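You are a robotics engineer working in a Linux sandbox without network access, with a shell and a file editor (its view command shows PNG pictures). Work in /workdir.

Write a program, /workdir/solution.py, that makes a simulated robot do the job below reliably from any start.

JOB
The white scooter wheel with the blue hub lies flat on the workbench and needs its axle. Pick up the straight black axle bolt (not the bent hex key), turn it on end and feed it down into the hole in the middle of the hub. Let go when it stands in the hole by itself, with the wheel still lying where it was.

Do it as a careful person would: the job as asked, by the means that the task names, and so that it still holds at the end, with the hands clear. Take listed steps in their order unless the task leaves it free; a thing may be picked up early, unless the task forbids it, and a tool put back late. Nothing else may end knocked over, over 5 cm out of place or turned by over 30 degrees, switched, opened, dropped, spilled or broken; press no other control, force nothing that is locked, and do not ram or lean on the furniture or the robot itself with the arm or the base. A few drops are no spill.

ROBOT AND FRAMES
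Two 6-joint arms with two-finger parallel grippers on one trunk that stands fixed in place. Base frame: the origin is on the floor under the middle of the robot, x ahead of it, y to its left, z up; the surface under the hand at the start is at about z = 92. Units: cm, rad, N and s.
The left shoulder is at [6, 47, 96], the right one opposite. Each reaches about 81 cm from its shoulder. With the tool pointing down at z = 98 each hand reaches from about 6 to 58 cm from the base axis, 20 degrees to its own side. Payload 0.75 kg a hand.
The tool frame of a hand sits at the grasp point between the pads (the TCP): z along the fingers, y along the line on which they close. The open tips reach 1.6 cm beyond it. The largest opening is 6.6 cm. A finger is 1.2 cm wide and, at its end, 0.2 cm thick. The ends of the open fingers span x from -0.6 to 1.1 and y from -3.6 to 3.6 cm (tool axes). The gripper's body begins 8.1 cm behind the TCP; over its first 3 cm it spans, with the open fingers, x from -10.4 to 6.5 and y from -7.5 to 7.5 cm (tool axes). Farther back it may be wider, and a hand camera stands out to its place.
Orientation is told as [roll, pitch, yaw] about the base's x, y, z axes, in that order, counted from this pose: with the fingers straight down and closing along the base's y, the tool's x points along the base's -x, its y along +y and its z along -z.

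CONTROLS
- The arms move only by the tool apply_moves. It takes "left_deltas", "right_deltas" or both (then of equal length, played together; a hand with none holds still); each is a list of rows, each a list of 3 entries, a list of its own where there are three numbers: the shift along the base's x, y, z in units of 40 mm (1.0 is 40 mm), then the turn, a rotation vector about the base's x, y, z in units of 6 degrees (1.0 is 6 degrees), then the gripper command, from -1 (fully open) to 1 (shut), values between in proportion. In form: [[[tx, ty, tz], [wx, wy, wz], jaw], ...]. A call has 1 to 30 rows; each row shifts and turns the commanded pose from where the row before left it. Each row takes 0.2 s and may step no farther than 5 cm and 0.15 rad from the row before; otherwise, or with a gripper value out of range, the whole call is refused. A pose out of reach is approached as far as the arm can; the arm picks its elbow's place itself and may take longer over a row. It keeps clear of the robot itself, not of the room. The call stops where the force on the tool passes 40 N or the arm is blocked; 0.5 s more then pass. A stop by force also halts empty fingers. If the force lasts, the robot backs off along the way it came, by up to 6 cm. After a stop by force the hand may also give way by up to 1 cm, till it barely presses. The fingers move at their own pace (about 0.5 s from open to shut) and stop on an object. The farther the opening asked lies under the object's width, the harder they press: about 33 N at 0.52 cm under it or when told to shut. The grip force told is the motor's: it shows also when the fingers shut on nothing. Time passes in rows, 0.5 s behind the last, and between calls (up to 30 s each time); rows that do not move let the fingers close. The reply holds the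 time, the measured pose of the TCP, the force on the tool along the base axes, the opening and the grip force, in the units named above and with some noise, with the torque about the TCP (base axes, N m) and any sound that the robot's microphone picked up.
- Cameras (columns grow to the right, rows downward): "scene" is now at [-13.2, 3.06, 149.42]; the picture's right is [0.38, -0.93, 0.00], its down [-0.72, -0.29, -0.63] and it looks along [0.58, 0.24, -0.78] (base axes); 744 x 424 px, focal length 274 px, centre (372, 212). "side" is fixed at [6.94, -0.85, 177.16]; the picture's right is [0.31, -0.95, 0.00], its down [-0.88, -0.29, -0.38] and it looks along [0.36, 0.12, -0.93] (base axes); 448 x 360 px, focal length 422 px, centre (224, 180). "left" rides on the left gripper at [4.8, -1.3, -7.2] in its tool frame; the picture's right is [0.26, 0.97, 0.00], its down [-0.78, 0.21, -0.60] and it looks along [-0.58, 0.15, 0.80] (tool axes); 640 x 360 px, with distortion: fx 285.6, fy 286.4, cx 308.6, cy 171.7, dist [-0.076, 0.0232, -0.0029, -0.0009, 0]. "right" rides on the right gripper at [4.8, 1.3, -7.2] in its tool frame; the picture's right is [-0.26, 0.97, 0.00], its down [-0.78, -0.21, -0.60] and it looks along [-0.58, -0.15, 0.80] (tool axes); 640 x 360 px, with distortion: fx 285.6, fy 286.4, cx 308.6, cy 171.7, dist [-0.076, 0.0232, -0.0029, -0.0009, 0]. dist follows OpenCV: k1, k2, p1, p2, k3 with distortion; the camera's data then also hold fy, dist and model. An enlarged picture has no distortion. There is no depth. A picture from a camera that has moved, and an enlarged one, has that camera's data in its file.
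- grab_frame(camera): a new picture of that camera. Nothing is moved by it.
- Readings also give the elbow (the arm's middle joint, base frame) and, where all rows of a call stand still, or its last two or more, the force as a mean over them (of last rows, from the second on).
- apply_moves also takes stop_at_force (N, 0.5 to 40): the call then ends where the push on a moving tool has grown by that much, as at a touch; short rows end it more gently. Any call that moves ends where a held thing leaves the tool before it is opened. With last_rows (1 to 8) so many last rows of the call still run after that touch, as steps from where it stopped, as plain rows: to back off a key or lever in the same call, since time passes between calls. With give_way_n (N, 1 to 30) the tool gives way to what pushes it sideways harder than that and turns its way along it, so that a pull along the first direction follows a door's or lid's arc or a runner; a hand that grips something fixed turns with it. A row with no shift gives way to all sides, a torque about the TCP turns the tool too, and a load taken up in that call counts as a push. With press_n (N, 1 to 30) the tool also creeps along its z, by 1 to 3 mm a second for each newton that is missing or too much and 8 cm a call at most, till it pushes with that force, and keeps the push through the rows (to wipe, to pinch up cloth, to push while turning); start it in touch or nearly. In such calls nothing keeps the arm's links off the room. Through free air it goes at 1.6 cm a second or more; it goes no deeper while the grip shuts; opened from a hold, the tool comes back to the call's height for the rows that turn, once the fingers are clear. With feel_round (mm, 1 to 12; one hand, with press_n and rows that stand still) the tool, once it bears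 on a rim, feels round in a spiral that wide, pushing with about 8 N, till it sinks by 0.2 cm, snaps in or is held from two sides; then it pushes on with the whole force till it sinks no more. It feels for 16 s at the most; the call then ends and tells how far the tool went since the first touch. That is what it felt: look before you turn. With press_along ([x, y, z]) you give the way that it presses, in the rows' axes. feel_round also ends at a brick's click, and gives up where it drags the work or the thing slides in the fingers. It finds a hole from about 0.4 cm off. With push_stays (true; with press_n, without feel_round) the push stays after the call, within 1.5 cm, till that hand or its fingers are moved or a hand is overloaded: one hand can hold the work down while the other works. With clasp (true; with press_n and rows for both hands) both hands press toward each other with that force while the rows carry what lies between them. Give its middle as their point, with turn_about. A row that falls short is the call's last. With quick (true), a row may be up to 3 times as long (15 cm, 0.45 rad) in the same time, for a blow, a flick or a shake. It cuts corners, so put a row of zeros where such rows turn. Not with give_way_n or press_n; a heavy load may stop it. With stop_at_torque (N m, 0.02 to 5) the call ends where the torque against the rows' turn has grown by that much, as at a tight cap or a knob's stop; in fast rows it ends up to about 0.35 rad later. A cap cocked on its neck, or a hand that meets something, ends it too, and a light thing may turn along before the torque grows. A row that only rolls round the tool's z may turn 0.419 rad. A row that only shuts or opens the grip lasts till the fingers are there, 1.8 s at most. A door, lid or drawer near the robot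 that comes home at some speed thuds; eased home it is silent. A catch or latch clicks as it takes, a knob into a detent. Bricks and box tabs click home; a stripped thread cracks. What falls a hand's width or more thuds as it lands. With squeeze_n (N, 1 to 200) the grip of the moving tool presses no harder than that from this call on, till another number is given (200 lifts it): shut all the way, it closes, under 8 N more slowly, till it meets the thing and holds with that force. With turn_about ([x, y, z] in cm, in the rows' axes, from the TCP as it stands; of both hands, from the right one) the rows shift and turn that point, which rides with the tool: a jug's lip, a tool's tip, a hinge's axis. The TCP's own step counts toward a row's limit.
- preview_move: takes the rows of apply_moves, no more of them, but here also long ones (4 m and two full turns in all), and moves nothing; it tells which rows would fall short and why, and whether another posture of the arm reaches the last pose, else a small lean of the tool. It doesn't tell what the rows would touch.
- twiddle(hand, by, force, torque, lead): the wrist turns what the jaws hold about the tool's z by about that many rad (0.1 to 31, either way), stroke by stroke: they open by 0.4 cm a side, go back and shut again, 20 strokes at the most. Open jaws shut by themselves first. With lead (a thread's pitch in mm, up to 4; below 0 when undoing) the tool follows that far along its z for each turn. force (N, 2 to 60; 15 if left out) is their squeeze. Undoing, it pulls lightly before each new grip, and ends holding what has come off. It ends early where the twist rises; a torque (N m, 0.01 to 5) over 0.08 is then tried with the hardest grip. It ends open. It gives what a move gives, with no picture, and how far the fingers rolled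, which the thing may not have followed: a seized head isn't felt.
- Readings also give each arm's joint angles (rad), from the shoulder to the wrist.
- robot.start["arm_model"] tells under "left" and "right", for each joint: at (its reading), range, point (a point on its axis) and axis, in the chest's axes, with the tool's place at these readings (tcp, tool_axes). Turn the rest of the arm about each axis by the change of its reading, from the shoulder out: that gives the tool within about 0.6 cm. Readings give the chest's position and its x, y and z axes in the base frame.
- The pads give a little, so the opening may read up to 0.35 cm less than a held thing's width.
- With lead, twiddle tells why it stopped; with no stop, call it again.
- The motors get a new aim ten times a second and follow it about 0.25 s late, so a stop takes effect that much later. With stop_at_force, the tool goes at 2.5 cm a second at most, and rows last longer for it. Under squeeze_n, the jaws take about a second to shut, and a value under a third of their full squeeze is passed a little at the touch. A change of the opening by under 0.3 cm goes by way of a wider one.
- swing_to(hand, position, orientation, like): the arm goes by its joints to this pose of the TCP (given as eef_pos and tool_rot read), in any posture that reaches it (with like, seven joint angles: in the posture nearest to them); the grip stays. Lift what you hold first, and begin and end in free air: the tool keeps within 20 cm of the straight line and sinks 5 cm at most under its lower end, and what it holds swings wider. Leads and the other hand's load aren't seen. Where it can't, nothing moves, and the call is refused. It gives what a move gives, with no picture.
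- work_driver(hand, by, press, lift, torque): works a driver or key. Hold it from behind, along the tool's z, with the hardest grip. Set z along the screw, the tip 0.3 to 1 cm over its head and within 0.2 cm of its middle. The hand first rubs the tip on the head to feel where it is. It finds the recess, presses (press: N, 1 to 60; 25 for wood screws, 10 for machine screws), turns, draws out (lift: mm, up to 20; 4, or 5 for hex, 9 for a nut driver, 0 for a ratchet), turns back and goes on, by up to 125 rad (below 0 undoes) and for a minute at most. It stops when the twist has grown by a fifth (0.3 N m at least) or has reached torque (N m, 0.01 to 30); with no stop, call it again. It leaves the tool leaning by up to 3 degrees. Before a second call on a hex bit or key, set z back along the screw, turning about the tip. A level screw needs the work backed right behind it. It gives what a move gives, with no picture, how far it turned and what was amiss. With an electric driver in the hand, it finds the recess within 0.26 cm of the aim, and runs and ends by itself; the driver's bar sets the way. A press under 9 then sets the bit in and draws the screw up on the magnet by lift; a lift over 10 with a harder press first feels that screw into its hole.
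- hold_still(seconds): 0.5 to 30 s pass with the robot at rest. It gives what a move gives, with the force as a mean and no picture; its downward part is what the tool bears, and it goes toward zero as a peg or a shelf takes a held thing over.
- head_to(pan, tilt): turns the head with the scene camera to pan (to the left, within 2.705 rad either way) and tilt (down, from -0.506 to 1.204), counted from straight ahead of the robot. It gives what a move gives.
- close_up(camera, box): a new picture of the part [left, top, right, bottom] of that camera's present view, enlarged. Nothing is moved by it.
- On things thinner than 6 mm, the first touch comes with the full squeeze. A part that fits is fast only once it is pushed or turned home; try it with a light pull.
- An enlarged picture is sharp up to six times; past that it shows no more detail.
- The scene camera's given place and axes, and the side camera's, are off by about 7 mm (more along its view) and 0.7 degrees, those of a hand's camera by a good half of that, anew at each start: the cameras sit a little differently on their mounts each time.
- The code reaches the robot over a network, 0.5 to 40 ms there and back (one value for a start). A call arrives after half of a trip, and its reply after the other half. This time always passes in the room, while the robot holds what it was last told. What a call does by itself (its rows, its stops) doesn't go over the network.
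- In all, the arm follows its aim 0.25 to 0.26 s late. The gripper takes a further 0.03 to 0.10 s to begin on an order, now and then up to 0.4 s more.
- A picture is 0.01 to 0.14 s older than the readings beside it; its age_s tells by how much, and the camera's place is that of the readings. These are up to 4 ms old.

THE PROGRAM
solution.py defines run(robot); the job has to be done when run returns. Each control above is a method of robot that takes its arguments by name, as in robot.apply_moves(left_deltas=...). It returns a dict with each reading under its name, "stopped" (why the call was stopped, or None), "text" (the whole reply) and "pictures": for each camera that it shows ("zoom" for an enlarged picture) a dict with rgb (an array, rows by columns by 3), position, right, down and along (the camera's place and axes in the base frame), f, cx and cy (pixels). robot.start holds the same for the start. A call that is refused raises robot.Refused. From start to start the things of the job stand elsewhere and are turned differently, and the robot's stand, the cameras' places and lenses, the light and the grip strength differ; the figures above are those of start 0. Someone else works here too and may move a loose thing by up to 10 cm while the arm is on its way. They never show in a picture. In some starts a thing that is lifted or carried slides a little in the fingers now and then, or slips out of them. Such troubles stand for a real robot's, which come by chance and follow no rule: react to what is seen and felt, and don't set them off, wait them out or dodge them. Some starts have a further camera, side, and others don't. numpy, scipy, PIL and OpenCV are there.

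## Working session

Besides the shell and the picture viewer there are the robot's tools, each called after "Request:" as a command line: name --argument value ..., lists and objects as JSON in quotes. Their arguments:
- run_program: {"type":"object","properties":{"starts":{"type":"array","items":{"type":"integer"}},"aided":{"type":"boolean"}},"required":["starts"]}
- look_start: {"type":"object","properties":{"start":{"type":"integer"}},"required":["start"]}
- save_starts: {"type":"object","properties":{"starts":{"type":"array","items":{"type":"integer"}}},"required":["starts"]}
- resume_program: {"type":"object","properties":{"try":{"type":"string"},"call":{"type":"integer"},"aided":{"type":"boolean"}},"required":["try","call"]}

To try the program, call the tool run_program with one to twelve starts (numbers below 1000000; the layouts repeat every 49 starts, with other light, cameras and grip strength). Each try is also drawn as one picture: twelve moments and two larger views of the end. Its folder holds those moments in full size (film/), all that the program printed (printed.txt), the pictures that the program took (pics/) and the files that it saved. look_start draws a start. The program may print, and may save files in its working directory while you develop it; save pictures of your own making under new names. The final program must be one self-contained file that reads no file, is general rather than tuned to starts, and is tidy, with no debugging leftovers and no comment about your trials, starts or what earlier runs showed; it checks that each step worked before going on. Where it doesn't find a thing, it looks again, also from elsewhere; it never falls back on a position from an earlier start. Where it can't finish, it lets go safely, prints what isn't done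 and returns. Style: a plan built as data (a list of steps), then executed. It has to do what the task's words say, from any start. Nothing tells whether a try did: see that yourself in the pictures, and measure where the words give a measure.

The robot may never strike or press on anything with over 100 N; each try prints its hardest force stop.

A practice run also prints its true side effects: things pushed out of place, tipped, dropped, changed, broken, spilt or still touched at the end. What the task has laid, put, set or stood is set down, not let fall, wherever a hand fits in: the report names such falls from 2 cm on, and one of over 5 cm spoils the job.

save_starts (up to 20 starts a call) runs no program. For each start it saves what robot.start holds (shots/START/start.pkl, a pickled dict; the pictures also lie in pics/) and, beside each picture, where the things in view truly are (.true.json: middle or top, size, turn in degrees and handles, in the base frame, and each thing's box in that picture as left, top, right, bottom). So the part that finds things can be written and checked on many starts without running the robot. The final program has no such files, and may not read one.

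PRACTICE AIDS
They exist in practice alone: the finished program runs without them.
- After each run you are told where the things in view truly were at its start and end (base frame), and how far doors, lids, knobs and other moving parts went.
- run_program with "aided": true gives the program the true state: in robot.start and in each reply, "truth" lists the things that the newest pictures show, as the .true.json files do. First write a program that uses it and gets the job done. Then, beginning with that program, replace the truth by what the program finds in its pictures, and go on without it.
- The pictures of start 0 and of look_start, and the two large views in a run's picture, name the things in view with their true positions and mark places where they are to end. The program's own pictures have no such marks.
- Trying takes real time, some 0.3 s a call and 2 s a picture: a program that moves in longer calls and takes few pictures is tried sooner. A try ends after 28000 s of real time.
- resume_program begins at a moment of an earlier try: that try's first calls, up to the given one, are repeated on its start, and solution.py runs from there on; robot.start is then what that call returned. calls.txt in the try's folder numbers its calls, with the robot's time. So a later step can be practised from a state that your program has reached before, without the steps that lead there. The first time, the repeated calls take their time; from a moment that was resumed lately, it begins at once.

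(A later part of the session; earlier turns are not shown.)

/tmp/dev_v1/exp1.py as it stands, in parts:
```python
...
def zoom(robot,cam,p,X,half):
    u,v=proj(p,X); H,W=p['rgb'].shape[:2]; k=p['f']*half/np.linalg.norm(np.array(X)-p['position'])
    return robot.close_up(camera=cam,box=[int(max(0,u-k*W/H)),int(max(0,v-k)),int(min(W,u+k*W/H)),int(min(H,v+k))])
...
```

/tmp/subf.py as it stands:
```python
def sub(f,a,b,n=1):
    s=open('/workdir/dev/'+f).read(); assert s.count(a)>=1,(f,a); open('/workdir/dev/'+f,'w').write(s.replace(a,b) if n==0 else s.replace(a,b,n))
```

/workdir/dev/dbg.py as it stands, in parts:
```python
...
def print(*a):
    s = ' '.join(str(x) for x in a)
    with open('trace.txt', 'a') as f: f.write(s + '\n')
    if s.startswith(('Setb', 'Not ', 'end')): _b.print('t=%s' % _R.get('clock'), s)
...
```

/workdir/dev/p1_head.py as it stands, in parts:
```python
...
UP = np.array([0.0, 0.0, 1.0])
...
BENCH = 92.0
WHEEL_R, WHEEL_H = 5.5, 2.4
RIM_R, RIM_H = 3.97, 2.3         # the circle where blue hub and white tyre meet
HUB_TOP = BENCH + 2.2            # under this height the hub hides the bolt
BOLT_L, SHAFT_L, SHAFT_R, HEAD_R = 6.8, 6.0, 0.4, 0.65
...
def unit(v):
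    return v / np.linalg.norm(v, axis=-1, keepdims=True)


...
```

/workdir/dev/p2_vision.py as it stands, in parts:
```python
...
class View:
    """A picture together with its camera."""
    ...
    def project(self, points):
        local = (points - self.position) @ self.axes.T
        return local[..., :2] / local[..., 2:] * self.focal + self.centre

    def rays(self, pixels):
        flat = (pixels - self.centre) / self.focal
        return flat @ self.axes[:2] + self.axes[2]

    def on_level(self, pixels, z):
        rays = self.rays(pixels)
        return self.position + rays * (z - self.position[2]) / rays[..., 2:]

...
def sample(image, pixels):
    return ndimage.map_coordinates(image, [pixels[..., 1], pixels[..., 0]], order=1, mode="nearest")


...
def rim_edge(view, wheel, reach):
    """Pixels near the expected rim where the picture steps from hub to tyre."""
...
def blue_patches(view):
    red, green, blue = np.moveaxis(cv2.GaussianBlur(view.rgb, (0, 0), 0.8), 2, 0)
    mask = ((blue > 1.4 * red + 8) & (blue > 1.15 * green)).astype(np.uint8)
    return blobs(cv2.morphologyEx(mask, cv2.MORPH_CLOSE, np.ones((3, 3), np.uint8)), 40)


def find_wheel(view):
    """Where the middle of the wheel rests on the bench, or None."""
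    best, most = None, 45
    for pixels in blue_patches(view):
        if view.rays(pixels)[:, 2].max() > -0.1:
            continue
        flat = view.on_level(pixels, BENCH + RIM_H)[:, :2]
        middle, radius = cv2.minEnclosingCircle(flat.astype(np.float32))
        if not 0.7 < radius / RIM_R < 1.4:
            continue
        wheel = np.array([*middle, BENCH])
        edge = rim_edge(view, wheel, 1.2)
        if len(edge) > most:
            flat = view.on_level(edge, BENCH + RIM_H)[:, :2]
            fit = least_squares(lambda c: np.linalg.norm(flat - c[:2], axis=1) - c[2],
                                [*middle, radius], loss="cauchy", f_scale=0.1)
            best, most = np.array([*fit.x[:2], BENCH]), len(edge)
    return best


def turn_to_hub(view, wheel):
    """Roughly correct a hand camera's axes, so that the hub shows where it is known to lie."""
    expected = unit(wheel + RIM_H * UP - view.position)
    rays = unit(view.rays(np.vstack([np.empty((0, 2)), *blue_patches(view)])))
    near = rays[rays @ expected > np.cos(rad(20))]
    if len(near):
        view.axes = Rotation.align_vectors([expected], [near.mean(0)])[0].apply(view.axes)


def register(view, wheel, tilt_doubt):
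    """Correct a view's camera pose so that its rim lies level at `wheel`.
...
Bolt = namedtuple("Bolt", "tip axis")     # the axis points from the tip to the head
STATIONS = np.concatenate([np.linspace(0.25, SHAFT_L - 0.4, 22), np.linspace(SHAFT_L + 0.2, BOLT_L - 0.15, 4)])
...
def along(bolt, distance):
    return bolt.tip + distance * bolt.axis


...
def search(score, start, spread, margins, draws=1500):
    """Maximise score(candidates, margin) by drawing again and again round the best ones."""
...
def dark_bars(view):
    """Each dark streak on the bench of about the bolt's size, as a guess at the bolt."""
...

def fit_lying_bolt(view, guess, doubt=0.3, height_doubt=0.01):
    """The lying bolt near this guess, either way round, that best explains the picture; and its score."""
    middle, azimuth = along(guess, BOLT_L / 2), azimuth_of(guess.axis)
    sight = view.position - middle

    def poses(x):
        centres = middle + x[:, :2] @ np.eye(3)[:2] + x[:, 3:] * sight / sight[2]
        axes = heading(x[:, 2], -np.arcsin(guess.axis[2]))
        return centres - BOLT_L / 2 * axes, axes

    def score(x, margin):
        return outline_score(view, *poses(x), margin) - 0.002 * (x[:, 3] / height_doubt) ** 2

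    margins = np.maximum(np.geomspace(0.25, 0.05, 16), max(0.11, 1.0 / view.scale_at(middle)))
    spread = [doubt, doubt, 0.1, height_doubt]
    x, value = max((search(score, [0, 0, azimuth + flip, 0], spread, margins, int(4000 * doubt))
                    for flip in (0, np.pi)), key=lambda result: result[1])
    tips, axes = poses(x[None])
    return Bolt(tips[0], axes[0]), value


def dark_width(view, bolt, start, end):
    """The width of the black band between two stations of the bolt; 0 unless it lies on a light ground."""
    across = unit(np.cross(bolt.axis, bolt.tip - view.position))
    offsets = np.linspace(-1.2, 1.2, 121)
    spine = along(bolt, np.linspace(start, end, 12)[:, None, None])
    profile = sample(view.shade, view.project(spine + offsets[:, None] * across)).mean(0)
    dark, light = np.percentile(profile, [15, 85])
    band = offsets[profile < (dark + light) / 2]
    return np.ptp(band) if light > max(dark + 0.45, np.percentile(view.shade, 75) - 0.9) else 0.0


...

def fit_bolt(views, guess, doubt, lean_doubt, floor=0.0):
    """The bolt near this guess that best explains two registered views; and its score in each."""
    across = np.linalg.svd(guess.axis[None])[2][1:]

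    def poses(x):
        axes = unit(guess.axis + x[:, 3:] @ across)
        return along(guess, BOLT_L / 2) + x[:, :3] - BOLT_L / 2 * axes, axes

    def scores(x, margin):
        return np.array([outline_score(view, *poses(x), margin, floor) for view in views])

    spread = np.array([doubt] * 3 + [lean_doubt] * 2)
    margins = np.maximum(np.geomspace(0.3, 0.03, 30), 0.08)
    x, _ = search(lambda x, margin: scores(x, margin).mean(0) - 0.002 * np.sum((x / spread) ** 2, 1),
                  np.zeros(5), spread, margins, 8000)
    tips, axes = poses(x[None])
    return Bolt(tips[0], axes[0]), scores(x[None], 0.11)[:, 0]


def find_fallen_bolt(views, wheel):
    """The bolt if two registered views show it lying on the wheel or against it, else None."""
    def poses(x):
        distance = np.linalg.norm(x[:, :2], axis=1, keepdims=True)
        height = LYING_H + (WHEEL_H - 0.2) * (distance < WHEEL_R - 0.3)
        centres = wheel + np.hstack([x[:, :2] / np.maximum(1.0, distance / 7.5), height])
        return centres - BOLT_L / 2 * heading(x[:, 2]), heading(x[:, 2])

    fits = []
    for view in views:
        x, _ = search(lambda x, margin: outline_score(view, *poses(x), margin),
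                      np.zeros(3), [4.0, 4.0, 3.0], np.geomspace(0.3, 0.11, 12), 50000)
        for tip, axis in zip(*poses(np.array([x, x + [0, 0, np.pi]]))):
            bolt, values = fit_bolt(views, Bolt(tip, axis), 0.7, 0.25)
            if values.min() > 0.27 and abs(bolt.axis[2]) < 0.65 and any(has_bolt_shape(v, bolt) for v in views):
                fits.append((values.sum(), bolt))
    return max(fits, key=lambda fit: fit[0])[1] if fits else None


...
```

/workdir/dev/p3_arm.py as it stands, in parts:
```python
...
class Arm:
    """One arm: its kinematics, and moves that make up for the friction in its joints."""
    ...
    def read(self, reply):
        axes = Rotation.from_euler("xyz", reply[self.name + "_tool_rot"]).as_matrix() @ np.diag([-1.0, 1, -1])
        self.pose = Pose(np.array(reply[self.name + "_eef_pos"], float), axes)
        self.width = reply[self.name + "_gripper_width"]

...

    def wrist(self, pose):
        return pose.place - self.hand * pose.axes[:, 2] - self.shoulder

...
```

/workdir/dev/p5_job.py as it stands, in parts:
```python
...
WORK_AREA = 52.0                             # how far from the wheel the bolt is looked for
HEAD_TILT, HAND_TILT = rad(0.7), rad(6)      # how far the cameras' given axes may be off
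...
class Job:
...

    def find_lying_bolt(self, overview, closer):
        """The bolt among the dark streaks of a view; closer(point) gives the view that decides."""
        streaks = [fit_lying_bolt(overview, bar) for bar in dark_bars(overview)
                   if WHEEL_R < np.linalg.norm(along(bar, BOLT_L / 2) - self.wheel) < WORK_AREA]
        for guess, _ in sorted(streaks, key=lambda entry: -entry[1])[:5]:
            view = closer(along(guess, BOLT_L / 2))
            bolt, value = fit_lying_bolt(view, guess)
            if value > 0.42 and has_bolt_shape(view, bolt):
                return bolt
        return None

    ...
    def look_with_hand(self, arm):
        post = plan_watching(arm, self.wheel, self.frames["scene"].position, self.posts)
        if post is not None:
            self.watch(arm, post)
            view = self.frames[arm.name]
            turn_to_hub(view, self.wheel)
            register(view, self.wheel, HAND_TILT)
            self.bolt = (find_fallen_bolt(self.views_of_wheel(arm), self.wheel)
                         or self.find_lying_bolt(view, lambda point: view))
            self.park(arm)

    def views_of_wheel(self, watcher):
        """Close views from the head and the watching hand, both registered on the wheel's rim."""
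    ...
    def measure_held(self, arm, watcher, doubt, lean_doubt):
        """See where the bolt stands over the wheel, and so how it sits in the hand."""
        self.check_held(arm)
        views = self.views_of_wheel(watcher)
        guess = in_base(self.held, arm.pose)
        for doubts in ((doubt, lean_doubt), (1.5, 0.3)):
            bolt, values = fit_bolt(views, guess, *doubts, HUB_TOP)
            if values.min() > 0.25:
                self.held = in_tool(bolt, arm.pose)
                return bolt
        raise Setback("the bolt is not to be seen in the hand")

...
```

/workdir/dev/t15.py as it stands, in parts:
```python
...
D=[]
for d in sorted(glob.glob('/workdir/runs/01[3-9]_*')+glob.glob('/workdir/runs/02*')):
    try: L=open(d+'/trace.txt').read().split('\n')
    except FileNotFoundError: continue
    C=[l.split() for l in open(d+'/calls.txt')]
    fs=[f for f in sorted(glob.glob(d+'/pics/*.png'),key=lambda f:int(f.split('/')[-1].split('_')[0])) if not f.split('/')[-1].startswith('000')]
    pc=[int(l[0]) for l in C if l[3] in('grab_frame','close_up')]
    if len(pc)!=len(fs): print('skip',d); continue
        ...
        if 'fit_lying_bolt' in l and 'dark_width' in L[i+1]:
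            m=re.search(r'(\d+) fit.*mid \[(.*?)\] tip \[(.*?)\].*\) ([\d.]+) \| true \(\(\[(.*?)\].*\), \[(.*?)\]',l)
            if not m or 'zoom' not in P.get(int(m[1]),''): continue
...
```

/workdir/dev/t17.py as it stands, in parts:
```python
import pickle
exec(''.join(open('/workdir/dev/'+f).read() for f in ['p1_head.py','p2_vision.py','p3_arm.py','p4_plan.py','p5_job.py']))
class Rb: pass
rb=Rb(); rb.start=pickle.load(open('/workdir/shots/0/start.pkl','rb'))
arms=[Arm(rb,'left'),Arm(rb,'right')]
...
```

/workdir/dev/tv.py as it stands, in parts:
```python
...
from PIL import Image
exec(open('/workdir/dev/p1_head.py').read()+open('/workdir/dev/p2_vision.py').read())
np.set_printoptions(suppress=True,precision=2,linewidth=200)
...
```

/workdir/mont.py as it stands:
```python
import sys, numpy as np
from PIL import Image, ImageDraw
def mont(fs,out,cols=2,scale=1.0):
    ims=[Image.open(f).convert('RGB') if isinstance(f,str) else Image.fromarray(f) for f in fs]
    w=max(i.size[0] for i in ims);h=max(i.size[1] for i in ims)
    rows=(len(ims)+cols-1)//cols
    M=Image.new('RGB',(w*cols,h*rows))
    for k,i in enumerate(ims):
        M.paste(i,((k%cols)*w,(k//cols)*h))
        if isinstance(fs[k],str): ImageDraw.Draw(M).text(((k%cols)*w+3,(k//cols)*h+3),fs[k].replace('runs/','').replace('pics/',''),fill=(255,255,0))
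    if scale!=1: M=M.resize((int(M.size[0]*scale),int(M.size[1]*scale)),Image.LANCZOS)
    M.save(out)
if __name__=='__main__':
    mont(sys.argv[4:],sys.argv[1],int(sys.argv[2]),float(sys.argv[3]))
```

View /tmp/m.png

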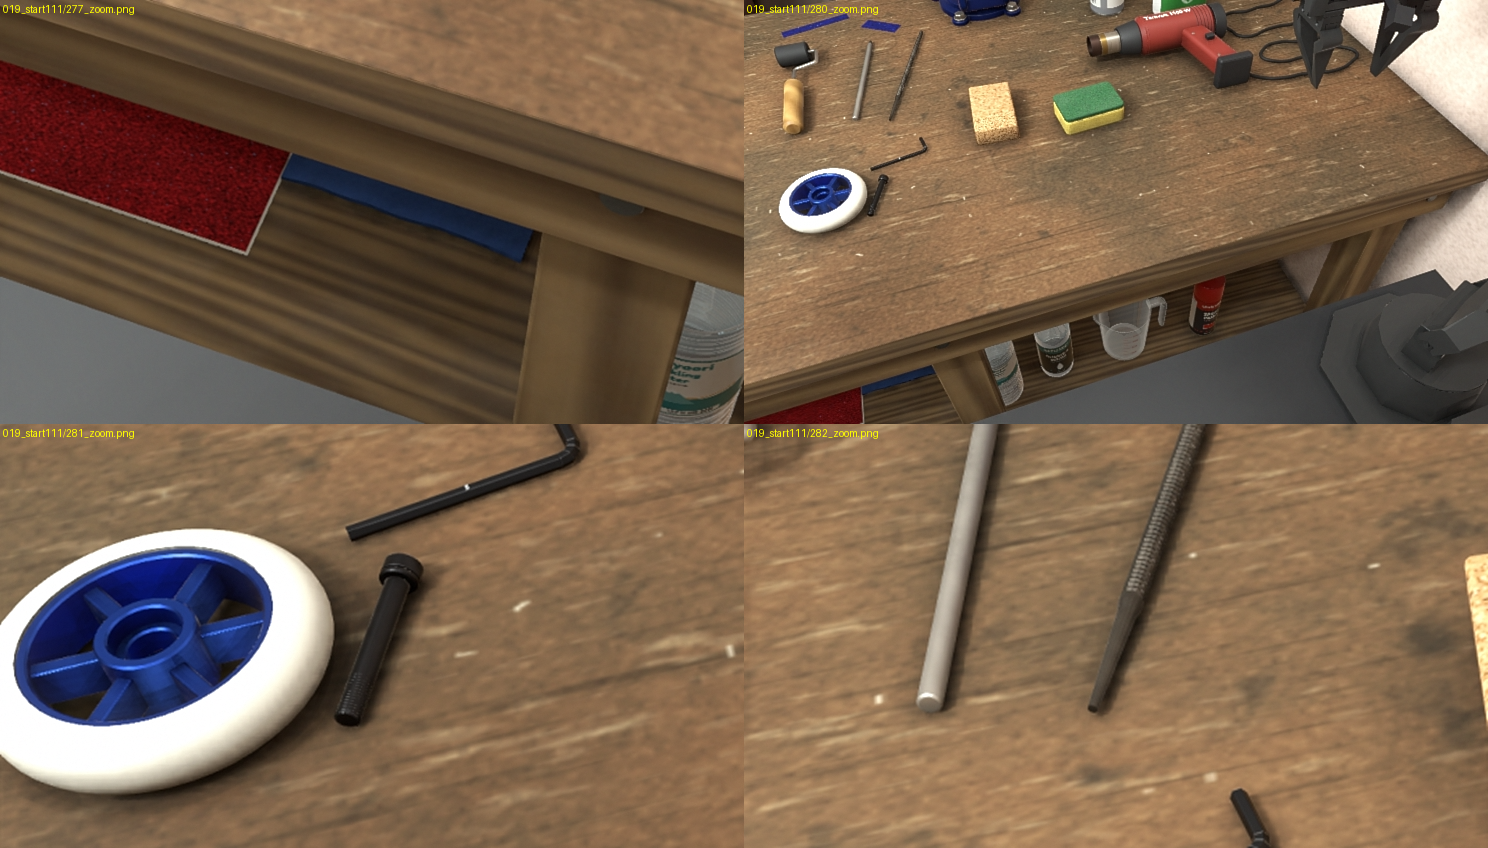

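```bash
cd /workdir && cat > dev/t18.py <<'E'
# patches (bolt axes) of every streak whose shape was checked, true or false
import glob,re,json,pickle
from PIL import Image
exec(''.join(open('/workdir/dev/'+f).read() for f in ['p1_head.py','p2_vision.py']))
def load(f):
    d=json.load(open(f.replace('.png','.json'))); d['rgb']=np.array(Image.open(f).convert('RGB')); return View(d)
D=[]
for d in sorted(glob.glob('/workdir/runs/01[3-9]_*')+glob.glob('/workdir/runs/02*')):
    try: L=open(d+'/trace.txt').read().split('\n')
    except FileNotFoundError: continue
    C=[l.split() for l in open(d+'/calls.txt')]
    fs=[f for f in sorted(glob.glob(d+'/pics/*.png'),key=lambda f:int(f.split('/')[-1].split('_')[0])) if not f.split('/')[-1].startswith('000')]
    pc=[int(l[0]) for l in C if l[3] in('grab_frame','close_up')]
    if len(pc)!=len(fs): print('skip',d); continue
    P=dict(zip(pc,fs))
    for i,l in enumerate(L[:-2]):
        if 'fit_lying_bolt' in l and 'dark_width' in L[i+1]:
            m=re.search(r'(\d+) fit.*mid \[(.*?)\] tip \[(.*?)\].*\) ([\d.]+) \| true \(\(\[(.*?)\].*\), \[(.*?)\]',l)
            if not m or 'zoom' not in P.get(int(m[1]),''): continue
            mid,tip=(np.array(m[k].split(),float) for k in(2,3)); tr=np.array(m[5].split(','),float)
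            v=load(P[int(m[1])]); b=Bolt(tip,unit(mid-tip))
            if np.linalg.norm(v.project(mid)-v.size/2)>150 or np.linalg.norm(v.position-[-12,0,150])>6: continue
            D.append(dict(true=np.linalg.norm(mid-tr)<5,value=float(m[4]),bolt=tuple(b),f=P[int(m[1])],mid=mid,wheel=np.array(m[6].split(','),float),tr=tr))
pickle.dump(D,open('/tmp/streaks.pkl','wb')); print(len(D),sum(d['true'] for d in D))
E
python3 dev/t18.py
cat > /tmp/t19.py <<'E'
import glob,re,json,pickle
from PIL import Image
exec(''.join(open('/workdir/dev/'+f).read() for f in ['p1_head.py','p2_vision.py']))
def load(f):
    d=json.load(open(f.replace('.png','.json'))); d['rgb']=np.array(Image.open(f).convert('RGB')); return View(d)
D=pickle.load(open('/tmp/streaks.pkl','rb'))
for d in D:
    v=load(d['f']); b=Bolt(*d['bolt'])
    across = unit(np.cross(b.axis, b.tip - v.position)); offsets = np.linspace(-1.6, 1.6, 161); st=np.linspace(-2.5,9.3,119)
    px=v.project(along(b,st[:,None,None])+offsets[:,None]*across)
    d['shade']=sample(v.shade,px); d['rgb']=np.stack([sample(v.rgb[...,c],px) for c in range(3)],-1); d['p75']=np.percentile(v.shade,75)
pickle.dump(D,open('/tmp/streaks2.pkl','wb'))
F=[d for d in D if not d['true'] and np.linalg.norm((d['mid']-d['wheel'])[:2]-[6,-10])>4]
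print(len(F))
tiles=[cv2.resize(d['rgb'],(64,236)).clip(0,255).astype(np.uint8) for d in F][:66]
while len(tiles)%22: tiles.append(tiles[0]*0)
Image.fromarray(np.vstack([np.hstack(tiles[i:i+22]) for i in range(0,len(tiles),22)])).save('/tmp/m.png')
E
python3 /tmp/t19.py
```

```text
308 197
94
```

View /tmp/m.png

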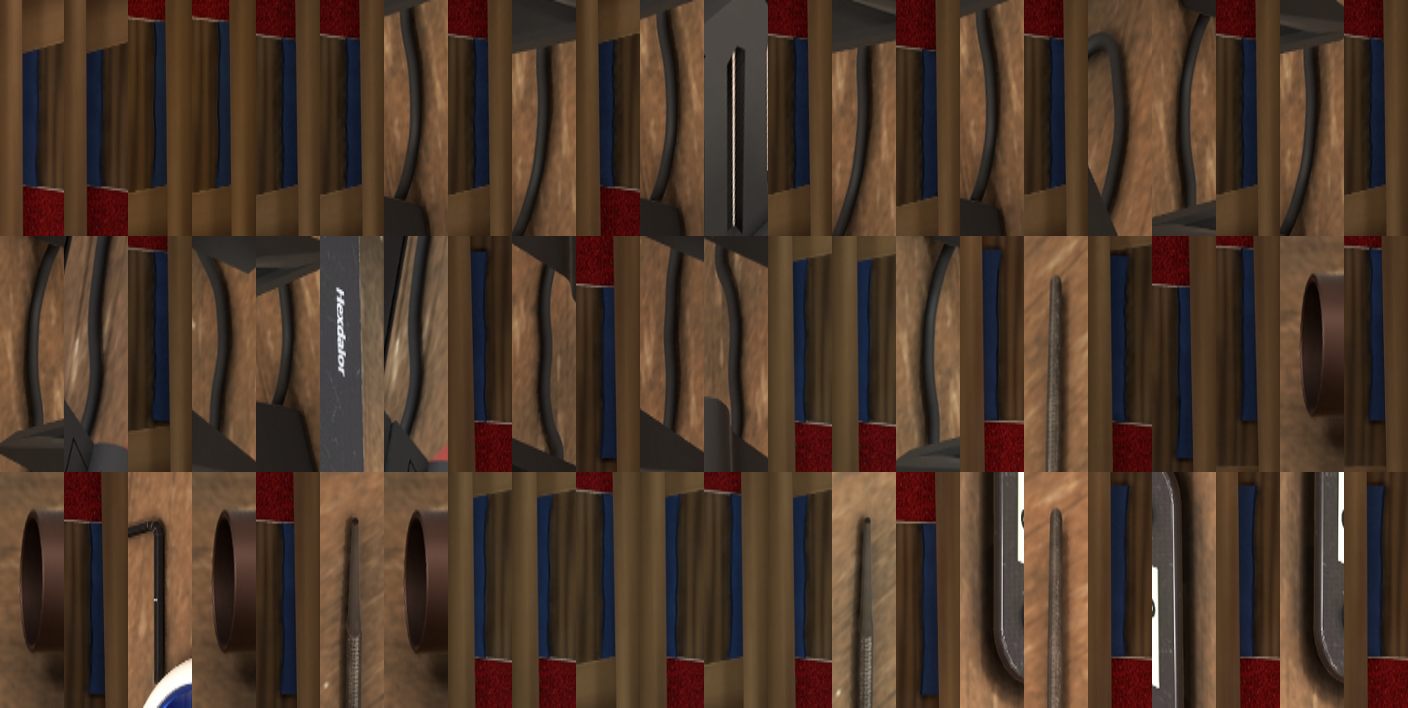

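```bash
cd /workdir && cat > /tmp/t20.py <<'E'
import pickle,numpy as np
from scipy import ndimage
np.set_printoptions(suppress=True,precision=2,linewidth=200)
D=pickle.load(open('/tmp/streaks2.pkl','rb')); off=np.linspace(-1.6,1.6,161); st=np.linspace(-2.5,9.3,119)
def prof(d,a,b): return d['shade'][(st>=a-1e-6)&(st<=b+1e-6)][:,20:141].mean(0)
offsets=off[20:141]
def old(p,p75):
    dark,light=np.percentile(p,[15,85]); band=offsets[p<(dark+light)/2]
    return np.ptp(band) if light>max(dark+.45,p75-.9) else 0
def steep(p,p75):
    g=np.gradient(p); dark,light=np.percentile(p,[15,85])
    return offsets[70+g[70:105].argmax()]-offsets[16+g[16:51].argmin()] if light>max(dark+.45,p75-.9) else 0
def steep2(p,p75):
    g=ndimage.gaussian_filter1d(p,3,order=1); dark,light=np.percentile(p,[15,85])
    return offsets[60+g[60:].argmax()]-offsets[g[:60].argmin()] if light>max(dark+.45,p75-.9) else 0
def lin(p,p75):
    q=np.exp(p); g=ndimage.gaussian_filter1d(q,2,order=1); dark,light=np.percentile(p,[15,85])
    return offsets[60+g[60:].argmax()]-offsets[g[:60].argmin()] if light>max(dark+.45,p75-.9) else 0
R=[]
for d in D:
    s,h=prof(d,.8,4.8),prof(d,6.2,6.6)
    body=np.median(d['shade'][(st>.5)&(st<6.6)][:,68:93])
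    ends=[np.percentile(prof(d,a,b)[35:86],10)-body for a,b in((-1.5,-0.9),(7.7,8.3))]
    R.append([d['true'],d['value'],old(s,d['p75']),old(h,d['p75']),steep(s,d['p75']),steep(h,d['p75']),steep2(s,d['p75']),steep2(h,d['p75']),*ends,d['p75']-body])
R=np.array(R); T=R[:,0]>0
for i,n in enumerate('true value oldS oldH stS stH st2S st2H endTip endHead black'.split()):
    print(n,np.percentile(R[T,i],[0,1,2,5,50,95,100]),np.percentile(R[~T,i],[0,5,50,95,100]))
print('true with low ends'); 
for d,r in zip(D,R):
    if r[0] and (min(r[8:10])<0.45 or r[5]-r[4]<.2 or r[3]-r[2]<.2 or r[4]<.7): print(r,d['f'][14:])
print('false w/ plausible')
for d,r in zip(D,R):
    if not r[0] and ((.6<r[2]<1.2 and r[3]>r[2]+.1) or (.6<r[4]<1.2 and r[5]>r[4]+.1)): print(r,d['f'][14:],d['mid'][:2])
E
python3 /tmp/t20.py
```

```text
true [1. 1. 1. 1. 1. 1. 1.] [0. 0. 0. 0. 0.]
value [0.51 0.51 0.52 0.53 0.8  0.86 0.88] [0.42 0.42 0.5  0.6  0.72]
oldS [0.72 0.72 0.74 0.76 0.9  1.74 1.76] [0.54 0.56 1.22 1.7  1.74]
oldH [1.14 1.16 1.16 1.16 1.32 1.48 1.54] [0.   0.54 1.28 1.72 1.9 ]
stS [0.66 0.68 0.68 0.68 0.72 0.98 1.16] [0.48 0.5  0.66 0.98 1.06]
stH [1.16 1.16 1.18 1.18 1.22 1.46 1.66] [0.   0.48 0.76 1.16 1.62]
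st2S [0.66 0.68 0.68 0.68 0.76 1.02 1.14] [0.42 0.48 0.7  0.94 0.98]
st2H [1.16 1.16 1.18 1.18 1.22 1.5  1.64] [0.   0.41 0.76 1.05 1.56]
endTip [1.   1.04 1.04 1.05 1.29 1.53 1.6 ] [-0.6  -0.54  0.31  1.26  1.6 ]
endHead [0.66 0.68 0.69 0.84 1.29 1.48 1.59] [-0.62 -0.49  0.33  1.13  1.24]
black [1.12 1.12 1.13 1.14 1.43 1.59 1.67] [0.33 0.54 1.1  1.82 1.97]
true with low ends
[1.   0.52 1.1  1.54 1.16 1.2  1.14 1.64 1.25 1.21 1.36] 013_start53/pics/007_zoom.png
[1.   0.65 0.96 1.18 0.68 1.2  0.7  1.2  1.31 1.27 1.37] 013_start57/pics/007_zoom.png
[1.   0.64 0.9  1.16 0.68 1.18 0.66 1.18 1.36 1.23 1.44] 016_start77/pics/007_zoom.png
[1.   0.63 0.96 1.22 0.68 1.2  0.68 1.2  1.09 1.09 1.33] 016_start99/pics/006_zoom.png
[1.   0.64 0.92 1.2  0.68 1.18 0.68 1.18 1.16 1.22 1.33] 016_start99/pics/046_zoom.png
[1.   0.68 0.86 1.18 0.66 1.18 0.66 1.18 1.38 1.38 1.5 ] 017_start101/pics/053_zoom.png
[1.   0.54 1.08 1.5  1.14 1.2  1.12 1.52 1.32 1.27 1.43] 017_start102/pics/007_zoom.png
[1.   0.6  1.02 1.52 1.08 1.18 1.06 1.56 1.4  1.21 1.47] 017_start102/pics/050_zoom.png
[1.   0.77 0.76 1.18 0.68 1.2  0.68 1.18 1.37 1.41 1.45] 017_start115/pics/049_zoom.png
[1.   0.63 0.94 1.18 0.68 1.16 0.68 1.16 1.35 1.31 1.41] 018_start106/pics/007_zoom.png
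[1.   0.66 0.96 1.32 0.68 1.18 1.02 1.18 1.2  1.36 1.45] 018_start106/pics/020_zoom.png
[1.   0.76 0.72 1.14 0.68 1.18 0.68 1.18 1.54 1.54 1.61] 018_start113/pics/007_zoom.png
[1.   0.63 0.96 1.16 0.68 1.18 0.68 1.18 1.35 1.32 1.41] 019_start106/pics/007_zoom.png
[1.   0.64 0.94 1.16 0.68 1.18 0.68 1.18 1.35 1.31 1.41] 019_start106/pics/015_zoom.png
[1.   0.52 1.76 1.28 0.68 1.2  1.   1.18 1.21 1.34 1.44] 019_start111/pics/094_zoom.png
[1.   0.53 1.74 1.34 0.68 1.2  1.   1.16 1.21 1.37 1.45] 019_start111/pics/098_zoom.png
[1.   0.52 1.7  1.36 0.98 1.18 0.98 1.18 1.18 1.34 1.4 ] 019_start111/pics/105_zoom.png
[1.   0.52 1.76 1.34 0.68 1.2  0.98 1.18 1.22 1.36 1.44] 019_start111/pics/133_zoom.png
[1.   0.54 1.74 1.36 0.7  1.2  1.02 1.2  1.21 1.36 1.46] 019_start111/pics/137_zoom.png
[1.   0.53 1.76 1.3  0.68 1.2  0.98 1.18 1.21 1.36 1.44] 019_start111/pics/166_zoom.png
[1.   0.54 1.74 1.32 0.7  1.2  1.02 1.18 1.22 1.39 1.46] 019_start111/pics/170_zoom.png
[1.   0.51 1.74 1.32 0.68 1.18 0.98 1.18 1.22 1.39 1.45] 019_start111/pics/200_zoom.png
[1.   0.53 1.74 1.3  0.7  1.18 1.02 1.18 1.21 1.34 1.45] 019_start111/pics/204_zoom.png
[1.   0.53 1.7  1.36 0.96 1.18 0.96 1.16 1.18 1.35 1.4 ] 019_start111/pics/212_zoom.png
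[1.   0.51 1.7  1.36 0.94 1.18 0.96 1.18 1.18 1.36 1.41] 019_start111/pics/236_zoom.png
[1.   0.54 1.74 1.28 0.68 1.2  1.04 1.18 1.21 1.36 1.46] 019_start111/pics/240_zoom.png
[1.   0.51 1.74 1.32 0.68 1.18 0.98 1.18 1.21 1.36 1.44] 019_start111/pics/270_zoom.png
[1.   0.54 1.74 1.34 0.7  1.2  1.   1.2  1.21 1.37 1.45] 019_start111/pics/274_zoom.png
[1.   0.52 1.7  1.32 0.96 1.18 0.96 1.18 1.18 1.34 1.41] 019_start111/pics/281_zoom.png
[1.   0.82 0.76 1.16 0.68 1.18 0.7  1.18 1.44 1.11 1.43] 019_start114/pics/007_zoom.png
[1.   0.65 0.96 1.26 0.68 1.2  0.94 1.2  1.29 1.38 1.45] 019_start121/pics/172_zoom.png
false w/ plausible
[ 0.    0.64  1.54  1.1   0.64  0.76  0.7   0.84 -0.24  0.58  0.93] 016_start99/pics/017_zoom.png [20.9  11.11]
[ 0.    0.64  1.54  1.1   0.64  0.76  0.7   0.84 -0.24  0.58  0.93] 016_start99/pics/045_zoom.png [20.9  11.11]
[0.   0.56 0.78 0.72 0.6  0.88 0.64 0.68 0.05 0.5  1.38] 017_start115/pics/160_zoom.png [ 51.78 -55.14]
[0.   0.55 0.76 0.8  0.74 0.9  0.7  0.76 0.83 0.34 1.37] 017_start115/pics/276_zoom.png [ 51.07 -66.22]
[0.   0.52 0.7  0.8  0.56 0.76 0.6  0.74 0.47 0.13 1.39] 017_start115/pics/277_zoom.png [ 51.93 -54.42]
[ 0.    0.63  0.7   1.34  0.66  0.82  0.64  0.68 -0.25  0.03  0.33] 018_start104/pics/069_zoom.png [ 68.04 -79.41]
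[ 0.    0.43  1.68  1.7   0.8   0.96  0.86  1.04 -0.6   0.29  0.66] 018_start106/pics/068_zoom.png [20.    5.95]
[0.   0.51 0.74 0.78 0.7  0.9  0.66 0.76 0.23 0.11 1.41] 018_start106/pics/069_zoom.png [ 49.95 -66.68]
[ 0.    0.43  0.68  1.9   0.58  1.62  0.58  1.56  0.24 -0.08  1.37] 018_start106/pics/070_zoom.png [ 51.99 -56.45]
[ 0.    0.46  1.64  1.72  0.86  1.36  0.84  1.36 -0.04 -0.02  0.54] 018_start109/pics/043_zoom.png [74.79 42.07]
[ 0.    0.6   0.68  0.72  0.62  0.82  0.62  0.64 -0.25  0.15  0.47] 018_start109/pics/055_zoom.png [ 68.22 -75.62]
[0.   0.5  0.7  1.66 0.58 0.54 0.62 0.56 0.24 0.04 1.28] 018_start110/pics/097_zoom.png [ 57.77 -67.52]
[0.   0.53 0.7  0.8  0.58 0.74 0.62 0.7  0.29 0.14 1.48] 018_start111/pics/124_zoom.png [ 52.93 -55.91]
[ 0.    0.46  0.94  1.08  0.98  1.08  0.96  1.06  0.81 -0.17  0.77] 019_start106/pics/010_zoom.png [82.54 -5.38]
[ 0.    0.48  1.62  1.7   0.76  0.88  0.82  0.96 -0.54 -0.1   0.68] 019_start110/pics/128_zoom.png [20.59  7.27]
[0.   0.42 1.   1.4  0.98 0.84 0.98 0.36 1.   0.64 1.11] 019_start110/pics/139_zoom.png [ 73.   -34.75]
[ 0.    0.46  1.62  1.7   0.76  0.88  0.8   0.94 -0.55 -0.1   0.67] 019_start110/pics/150_zoom.png [20.59  7.29]
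[0.   0.43 1.   1.38 0.98 0.5  0.98 0.46 1.   0.64 1.1 ] 019_start110/pics/161_zoom.png [ 72.99 -34.74]
[0.   0.42 1.   1.4  0.98 0.44 0.98 0.42 1.01 0.65 1.11] 019_start110/pics/181_zoom.png [ 73.01 -34.74]
[ 0.    0.42  0.88  1.08  0.78  1.06  0.78  1.04  0.82 -0.2   0.84] 019_start110/pics/193_zoom.png [67.33 -1.13]
[0.   0.43 1.   1.38 0.96 0.44 0.98 1.28 1.   0.64 1.11] 019_start110/pics/203_zoom.png [ 73.04 -34.75]
[ 0.    0.52  1.56  1.6   0.66  0.78  0.74  0.86 -0.57  0.15  0.56] 019_start111/pics/165_zoom.png [21.19  9.87]
[ 0.    0.52  1.54  1.58  0.66  0.76  0.74  0.86 -0.55  0.16  0.57] 019_start111/pics/235_zoom.png [21.2   9.88]
[ 0.    0.48  0.86  1.08  0.78  1.08  0.78  1.06  0.89 -0.28  0.92] 019_start111/pics/282_zoom.png [67.4   4.58]
[ 0.    0.48  0.94  1.04  0.66  0.78  0.98  1.02  0.79 -0.12  0.73] 019_start112/pics/096_zoom.png [ 87.13 -18.2 ]
[ 0.    0.72  0.74  1.28  0.78  1.3   0.76  1.32  1.27 -0.33  1.38] 019_start112/pics/223_zoom.png [58.29  0.48]
[0.   0.59 0.62 0.78 0.6  0.74 0.5  0.68 0.58 1.24 1.87] 019_start114/pics/123_zoom.png [ 89.97 -23.26]
[0.   0.55 0.64 1.2  0.6  0.76 0.44 0.46 0.49 1.15 1.97] 019_start119/pics/169_zoom.png [ 90.43 -23.63]
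[ 0.    0.6   1.54  1.58  0.68  0.82  0.74  0.9  -0.42  0.12  0.84] 019_start120/pics/254_zoom.png [21.03  6.81]
[ 0.    0.43  0.9   1.08  0.8   1.    0.8   1.04  0.82 -0.2   0.85] 019_start120/pics/301_zoom.png [69.48 -2.09]
[0.   0.58 0.6  1.12 0.48 0.76 0.48 0.7  0.63 1.13 1.8 ] 019_start121/pics/235_zoom.png [90.26 -8.81]
[0.   0.59 0.62 0.8  0.6  0.78 0.48 0.7  0.58 1.18 1.82] 019_start121/pics/240_zoom.png [90.52 -9.08]
[0.   0.61 0.62 1.12 0.52 0.66 0.5  0.48 0.58 1.2  1.82] 019_start121/pics/248_zoom.png [90.4  -8.48]
[0.   0.58 0.62 0.82 0.62 0.5  0.48 0.4  0.62 1.15 1.84] 019_start121/pics/271_zoom.png [90.51 -9.09]
[0.   0.58 0.62 1.12 0.6  0.76 0.48 0.72 0.58 1.12 1.78] 019_start121/pics/299_zoom.png [90.27 -8.81]
```

```bash
cd /workdir && python3 mont.py /tmp/m.png 2 0.8 runs/019_start112/pics/223_zoom.png runs/019_start110/pics/139_zoom.png; grep -n "mid \[58.29" runs/019_start112/trace.txt | cut -c1-220
```

```text
273:    202 fit_lying_bolt  -> B(mid [58.29  0.48 92.55] tip [61.61  1.2  92.43] az 12.2 lean 88.0) 0.72 | true (([53.8, -0.4, 94.8], 10.0, 30), [50.6, -3.1, 93.2])
```

View /tmp/m.png

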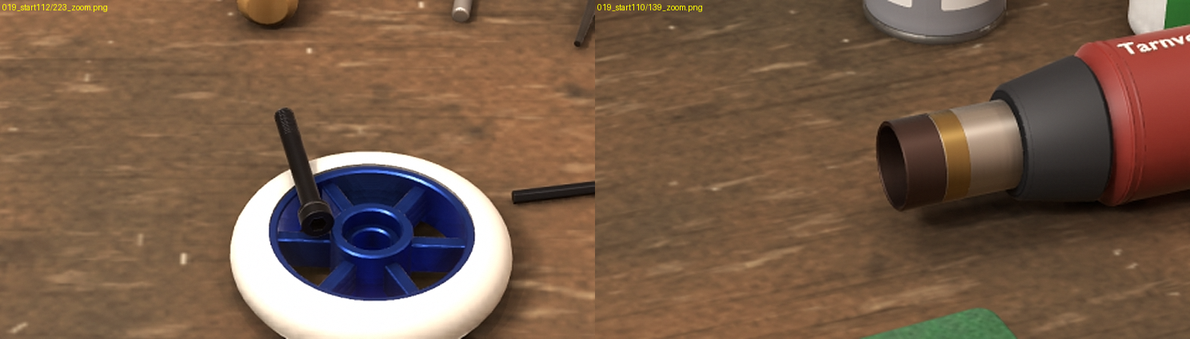

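```bash
cd /workdir && cp -r dev /tmp/dev_before_ctx4 && python3 - <<'E'
import sys; sys.path.insert(0,'/tmp')
from subf import sub
s=open('/workdir/dev/p2_vision.py').read()
a=s.index('def dark_width('); b=s.index('def fit_bolt(')
new='''def shade_across(view, bolt, stations, offsets):
    """The picture's shade on lines across the bolt, one row for each station."""
    across = unit(np.cross(bolt.axis, bolt.tip - view.position))
    return sample(view.shade, view.project(along(bolt, stations[:, None, None]) + offsets[:, None] * across))


def dark_width(view, bolt, start, end):
    """The width of the black band between two stations of the bolt; 0 unless it lies on a light ground."""
    offsets = np.linspace(-1.2, 1.2, 121)
    profile = shade_across(view, bolt, np.linspace(start, end, 12), offsets).mean(0)
    dark, light = np.percentile(profile, [15, 85])
    if light < max(dark + 0.45, np.percentile(view.shade, 75) - 0.9):
        return 0.0
    rise = np.sign(offsets) * ndimage.gaussian_filter1d(profile, 1.5, order=1)
    left, right = (offsets[np.where(np.abs(offsets - middle) < 0.4, rise, 0).argmax()] for middle in (-0.55, 0.55))
    return right - left


def has_bolt_shape(view, bolt):
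    """Tells the bolt from the thinner hex key and from streaks without a head."""
    shaft, head = dark_width(view, bolt, 0.8, 4.8), dark_width(view, bolt, SHAFT_L + 0.2, BOLT_L - 0.2)
    return 0.6 < shaft < 1.25 and max(1.05, shaft) < head < 1.8


def has_free_ends(view, bolt):
    """Tells the bolt from a stretch of something longer, such as a cord."""
    offsets, beyond = np.linspace(-0.5, 0.5, 11), np.linspace(0.3, 1.5, 7)
    body = np.median(shade_across(view, bolt, STATIONS, offsets / 2))
    return all(shade_across(view, bolt, stations, offsets).min(1).max() > body + 0.4
               for stations in (-beyond, BOLT_L + beyond))


def overlaps_wheel(view, bolt, wheel):
    """Whether the bolt shows in front of the wheel, so that one view can't tell how high it lies."""
    spine = view.on_level(view.project(along(bolt, STATIONS[:, None])), BENCH + WHEEL_H)
    return np.linalg.norm((spine - wheel)[:, :2], axis=1).min() < WHEEL_R - 0.8


'''
open('/workdir/dev/p2_vision.py','w').write(s[:a]+new+s[b:])
sub('p5_job.py','''        streaks = [fit_lying_bolt(overview, bar) for bar in dark_bars(overview)
                   if WHEEL_R < np.linalg.norm(along(bar, BOLT_L / 2) - self.wheel) < WORK_AREA]
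''','''        streaks = [fit_lying_bolt(overview, bar) for bar in dark_bars(overview)
                   if self.in_work_area(along(bar, BOLT_L / 2)) and not overlaps_wheel(overview, bar, self.wheel)]
''')
sub('p5_job.py','''            if value > 0.42 and has_bolt_shape(view, bolt):''','''            if value > 0.42 and has_bolt_shape(view, bolt) and has_free_ends(view, bolt):''')
sub('p5_job.py','''    def find_lying_bolt(self''','''    def in_work_area(self, point):
        return np.linalg.norm(point - self.wheel) < WORK_AREA and any(arm.reaches(point) for arm in self.arms)

    def find_lying_bolt(self''')
sub('p3_arm.py','''    def wrist(self, pose):''','''    def reaches(self, point):
        return np.linalg.norm(point - self.shoulder) < self.upper + self.fore + self.hand

    def wrist(self, pose):''')
E
cat > /tmp/t21.py <<'E'
import glob,re,json,pickle
from PIL import Image
exec(''.join(open('/workdir/dev/'+f).read() for f in ['p1_head.py','p2_vision.py','p3_arm.py']))
np.set_printoptions(suppress=True,precision=2,linewidth=200)
def load(f):
    d=json.load(open(f.replace('.png','.json'))); d['rgb']=np.array(Image.open(f).convert('RGB')); return View(d)
D=pickle.load(open('/tmp/streaks.pkl','rb')); R=[]
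for d in D:
    v=load(d['f']); b=Bolt(*d['bolt'])
    w=dark_width(v,b,.8,4.8),dark_width(v,b,6.2,6.6); ok=has_bolt_shape(v,b),has_free_ends(v,b)
    R.append([d['true'],*w,*ok])
    if all(ok)!=d['true'] or (not d['true'] and ok[0]): print(d['true'],np.array(w),ok,d['f'][14:],d['mid'][:2])
R=np.array(R); T=R[:,0]>0
print(np.percentile(R[T,1],[0,2,50,98,100]),np.percentile(R[T,2],[0,2,50,98,100]),np.sort(R[T,2]-R[T,1])[:8])
class Rb: pass
rb=Rb(); rb.start=pickle.load(open('/workdir/shots/0/start.pkl','rb')); a=Arm(rb,'left'); print(a.shoulder,a.upper,a.fore,a.hand)
E
python3 /tmp/t21.py; cat dev/t13.py
```

```text
False [0.84 1.36] (np.True_, False) 018_start109/pics/043_zoom.png [74.79 42.07]
False [0.98 1.06] (np.True_, False) 019_start106/pics/010_zoom.png [82.54 -5.38]
False [0.78 1.06] (np.True_, False) 019_start111/pics/282_zoom.png [67.4   4.58]
False [0.78 1.3 ] (np.True_, False) 019_start112/pics/223_zoom.png [58.29  0.48]
[0.66 0.68 0.74 1.04 1.16] [1.16 1.18 1.22 1.52 1.66] [0.02 0.04 0.1  0.1  0.18 0.2  0.2  0.2 ]
[ 6.01 46.99 95.99] 30.58967963218968 29.995668020565912 19.97181263681393
import json,numpy as np,glob,sys,time
from PIL import Image
np.set_printoptions(suppress=True,precision=2)
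exec(''.join(open('/workdir/dev/'+f).read() for f in ['p1_head.py','p2_vision.py']))
def load(f):
    d=json.load(open(f.replace('.png','.json'))); d['rgb']=np.array(Image.open(f).convert('RGB')); return View(d)
out=[]
for r,a,b in [('018_start106','055_zoom','076_left'),('018_start110','038_zoom','061_left'),('018_start110','073_zoom','074_zoom'),('018_start111','080_zoom','097_left'),('018_start112','099_zoom','118_left'),('018_start112','128_zoom','129_zoom'),('017_start115','005_zoom','164_left')]:
    try: h,v=[load(f'runs/{r}/pics/{n}.png') for n in (a,b)]
    except FileNotFoundError: h=load(sorted(glob.glob(f'runs/{r}/pics/*zoom.png'))[0]); v=load(f'runs/{r}/pics/{b}.png')
    wheel=find_wheel(h); register(h,wheel,rad(.7)); turn_to_hub(v,wheel); register(v,wheel,rad(6))
    t=time.time(); bolt=find_fallen_bolt((h,v),wheel); print(r,along(bolt,3.4)-wheel,np.degrees(azimuth_of(-bolt.axis)).round(),'slope',np.degrees(np.arcsin(bolt.axis[2])).round(),[(dark_width(x,bolt,.8,4.8).__float__().__round__(2),dark_width(x,bolt,6.2,6.6).__float__().__round__(2)) for x in(h,v)],time.time()-t)
    row=[]
    for x in (h,v):
        im=x.rgb.astype(np.uint8).copy(); p=x.project(np.array([bolt.tip,along(bolt,6.8)])).astype(int); cv2.line(im,tuple(p[0]),tuple(p[1]),(0,255,0),1); cv2.circle(im,tuple(p[1]),2,(255,0,0))
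        P=wheel+2*UP; c=x.project(P); rr=10*x.scale_at(P)
        row.append(np.array(Image.fromarray(im).crop([int(q) for q in (c[0]-rr,c[1]-rr,c[0]+rr,c[1]+rr)]).resize((220,220),Image.LANCZOS)))
    out.append(np.vstack(row))
Image.fromarray(np.hstack(out)).save('/tmp/m3.png')
```

```bash
cd /workdir && python3 - <<'E'
import sys; sys.path.insert(0,'/tmp')
from subf import sub
sub('p2_vision.py','max(1.05, shaft) < head < 1.8','1.05 < head < 1.8')
s=open('/workdir/dev/p2_vision.py').read()
a=s.index('def find_wheel('); b=s.index('def turn_to_hub(')
new='''def fit_rim(view, wheel):
    """The wheel near this guess, and the number of rim points that show it."""
    for _ in range(2):
        flat = view.on_level(rim_edge(view, wheel, 1.2), BENCH + RIM_H)[:, :2]
        if len(flat) < 20:
            break
        fit = least_squares(lambda c: np.linalg.norm(flat - c[:2], axis=1) - c[2],
                            [*wheel[:2], RIM_R], loss="cauchy", f_scale=0.1)
        wheel = np.array([*fit.x[:2], BENCH])
    return wheel, len(flat)


def find_wheel(view):
    """Where the middle of the wheel rests on the bench, or None."""
    best, most = None, 45
    for pixels in blue_patches(view):
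        if view.rays(pixels)[:, 2].max() > -0.1:
            continue
        flat = view.on_level(pixels, BENCH + RIM_H)[:, :2]
        middle, radius = cv2.minEnclosingCircle(flat.astype(np.float32))
        if 0.7 < radius / RIM_R < 1.4:
            wheel, count = fit_rim(view, np.array([*middle, BENCH]))
            if count > most:
                best, most = wheel, count
    return best


'''
open('/workdir/dev/p2_vision.py','w').write(s[:a]+new+s[b:])
sub('p2_vision.py','''def find_fallen_bolt(''','''def stands_in_hub(views, wheel):
    bolt, values = fit_bolt(views, Bolt(wheel, UP), 0.5, 0.35, HUB_TOP)
    return values.min() > 0.35 and np.linalg.norm(along(bolt, 1.4) - wheel - 1.3 * UP) < 1.0


def find_fallen_bolt(''')
sub('p5_job.py','''        views = self.views_of_wheel(watcher)
        bolt, values = fit_bolt(views, Bolt(self.wheel, UP), 0.5, 0.35, HUB_TOP)
        if values.min() < 0.35 or np.linalg.norm(along(bolt, 1.4) - self.wheel - 1.3 * UP) > 1.0:
''','''        if not stands_in_hub(self.views_of_wheel(watcher), self.wheel):
''')
sub('p5_job.py','''            view = self.frames[arm.name]
            turn_to_hub(view, self.wheel)
            register(view, self.wheel, HAND_TILT)
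            self.bolt = (find_fallen_bolt(self.views_of_wheel(arm), self.wheel)
                         or self.find_lying_bolt(view, lambda point: view))
''','''            views, overview = self.views_of_wheel(arm), self.frames[arm.name]
            if not stands_in_hub(views, self.wheel):
                turn_to_hub(overview, self.wheel)
                register(overview, self.wheel, HAND_TILT)
                self.bolt = find_fallen_bolt(views, self.wheel) or self.find_lying_bolt(overview, lambda point: overview)
''')
E
cat > /tmp/t22.py <<'E'
import glob,re,json,pickle,time
from PIL import Image
np.set_printoptions(suppress=True,precision=2,linewidth=200)
O={}; exec(''.join(open('/tmp/dev_before_ctx4/'+f).read() for f in ['p1_head.py','p2_vision.py']),O)
exec(''.join(open('/workdir/dev/'+f).read() for f in ['p1_head.py','p2_vision.py']))
def load(f):
    d=json.load(open(f.replace('.png','.json'))); d['rgb']=np.array(Image.open(f).convert('RGB')); return View(d)
import random; random.seed(1)
fs=glob.glob('/workdir/runs/01[5-8]_*/pics/*zoom.png'); random.shuffle(fs); fs=fs[:500]+glob.glob('/workdir/runs/019_start112/pics/*zoom.png')
n=0;d=[]
for f in fs:
    v=load(f); a=O['find_wheel'](v); b=find_wheel(v)
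    if (a is None)!=(b is None): print(f[14:],a,b)
    elif a is not None:
        d.append(np.linalg.norm(a-b))
        if d[-1]>.15: print(f[14:],a,b)
print(len(d),np.percentile(d,[50,90,99]))
E
python3 /tmp/t22.py; python3 dev/t13.py
```

```text
018_start106 [-2.91 -3.27  2.45] -128.0 slope 9.0 [(0.76, 1.1), (0.7, 1.22)] 5.486243009567261
018_start110 [3.03 5.54 0.4 ] 144.0 slope 1.0 [(0.64, 1.46), (0.66, 1.18)] 5.3658716678619385Traceback (most recent call last):
  File "/tmp/t22.py", line 3, in <module>
    np.set_printoptions(suppress=True,precision=2,linewidth=200)
    ^^
NameError: name 'np' is not defined
Traceback (most recent call last):
  File "/workdir/dev/t13.py", line 12, in <module>
    t=time.time(); bolt=find_fallen_bolt((h,v),wheel); print(r,along(bolt,3.4)-wheel,np.degrees(azimuth_of(-bolt.axis)).round(),'slope',np.degrees(np.arcsin(bolt.axis[2])).round(),[(dark_width(x,bolt,.8,4.8).__float__().__round__(2),dark_width(x,bolt,6.2,6.6).__float__().__round__(2)) for x in(h,v)],time.time()-t)
                                                               ~~~~~^^^^^^^^^^
  File "<string>", line 218, in along
AttributeError: 'NoneType' object has no attribute 'tip'
```

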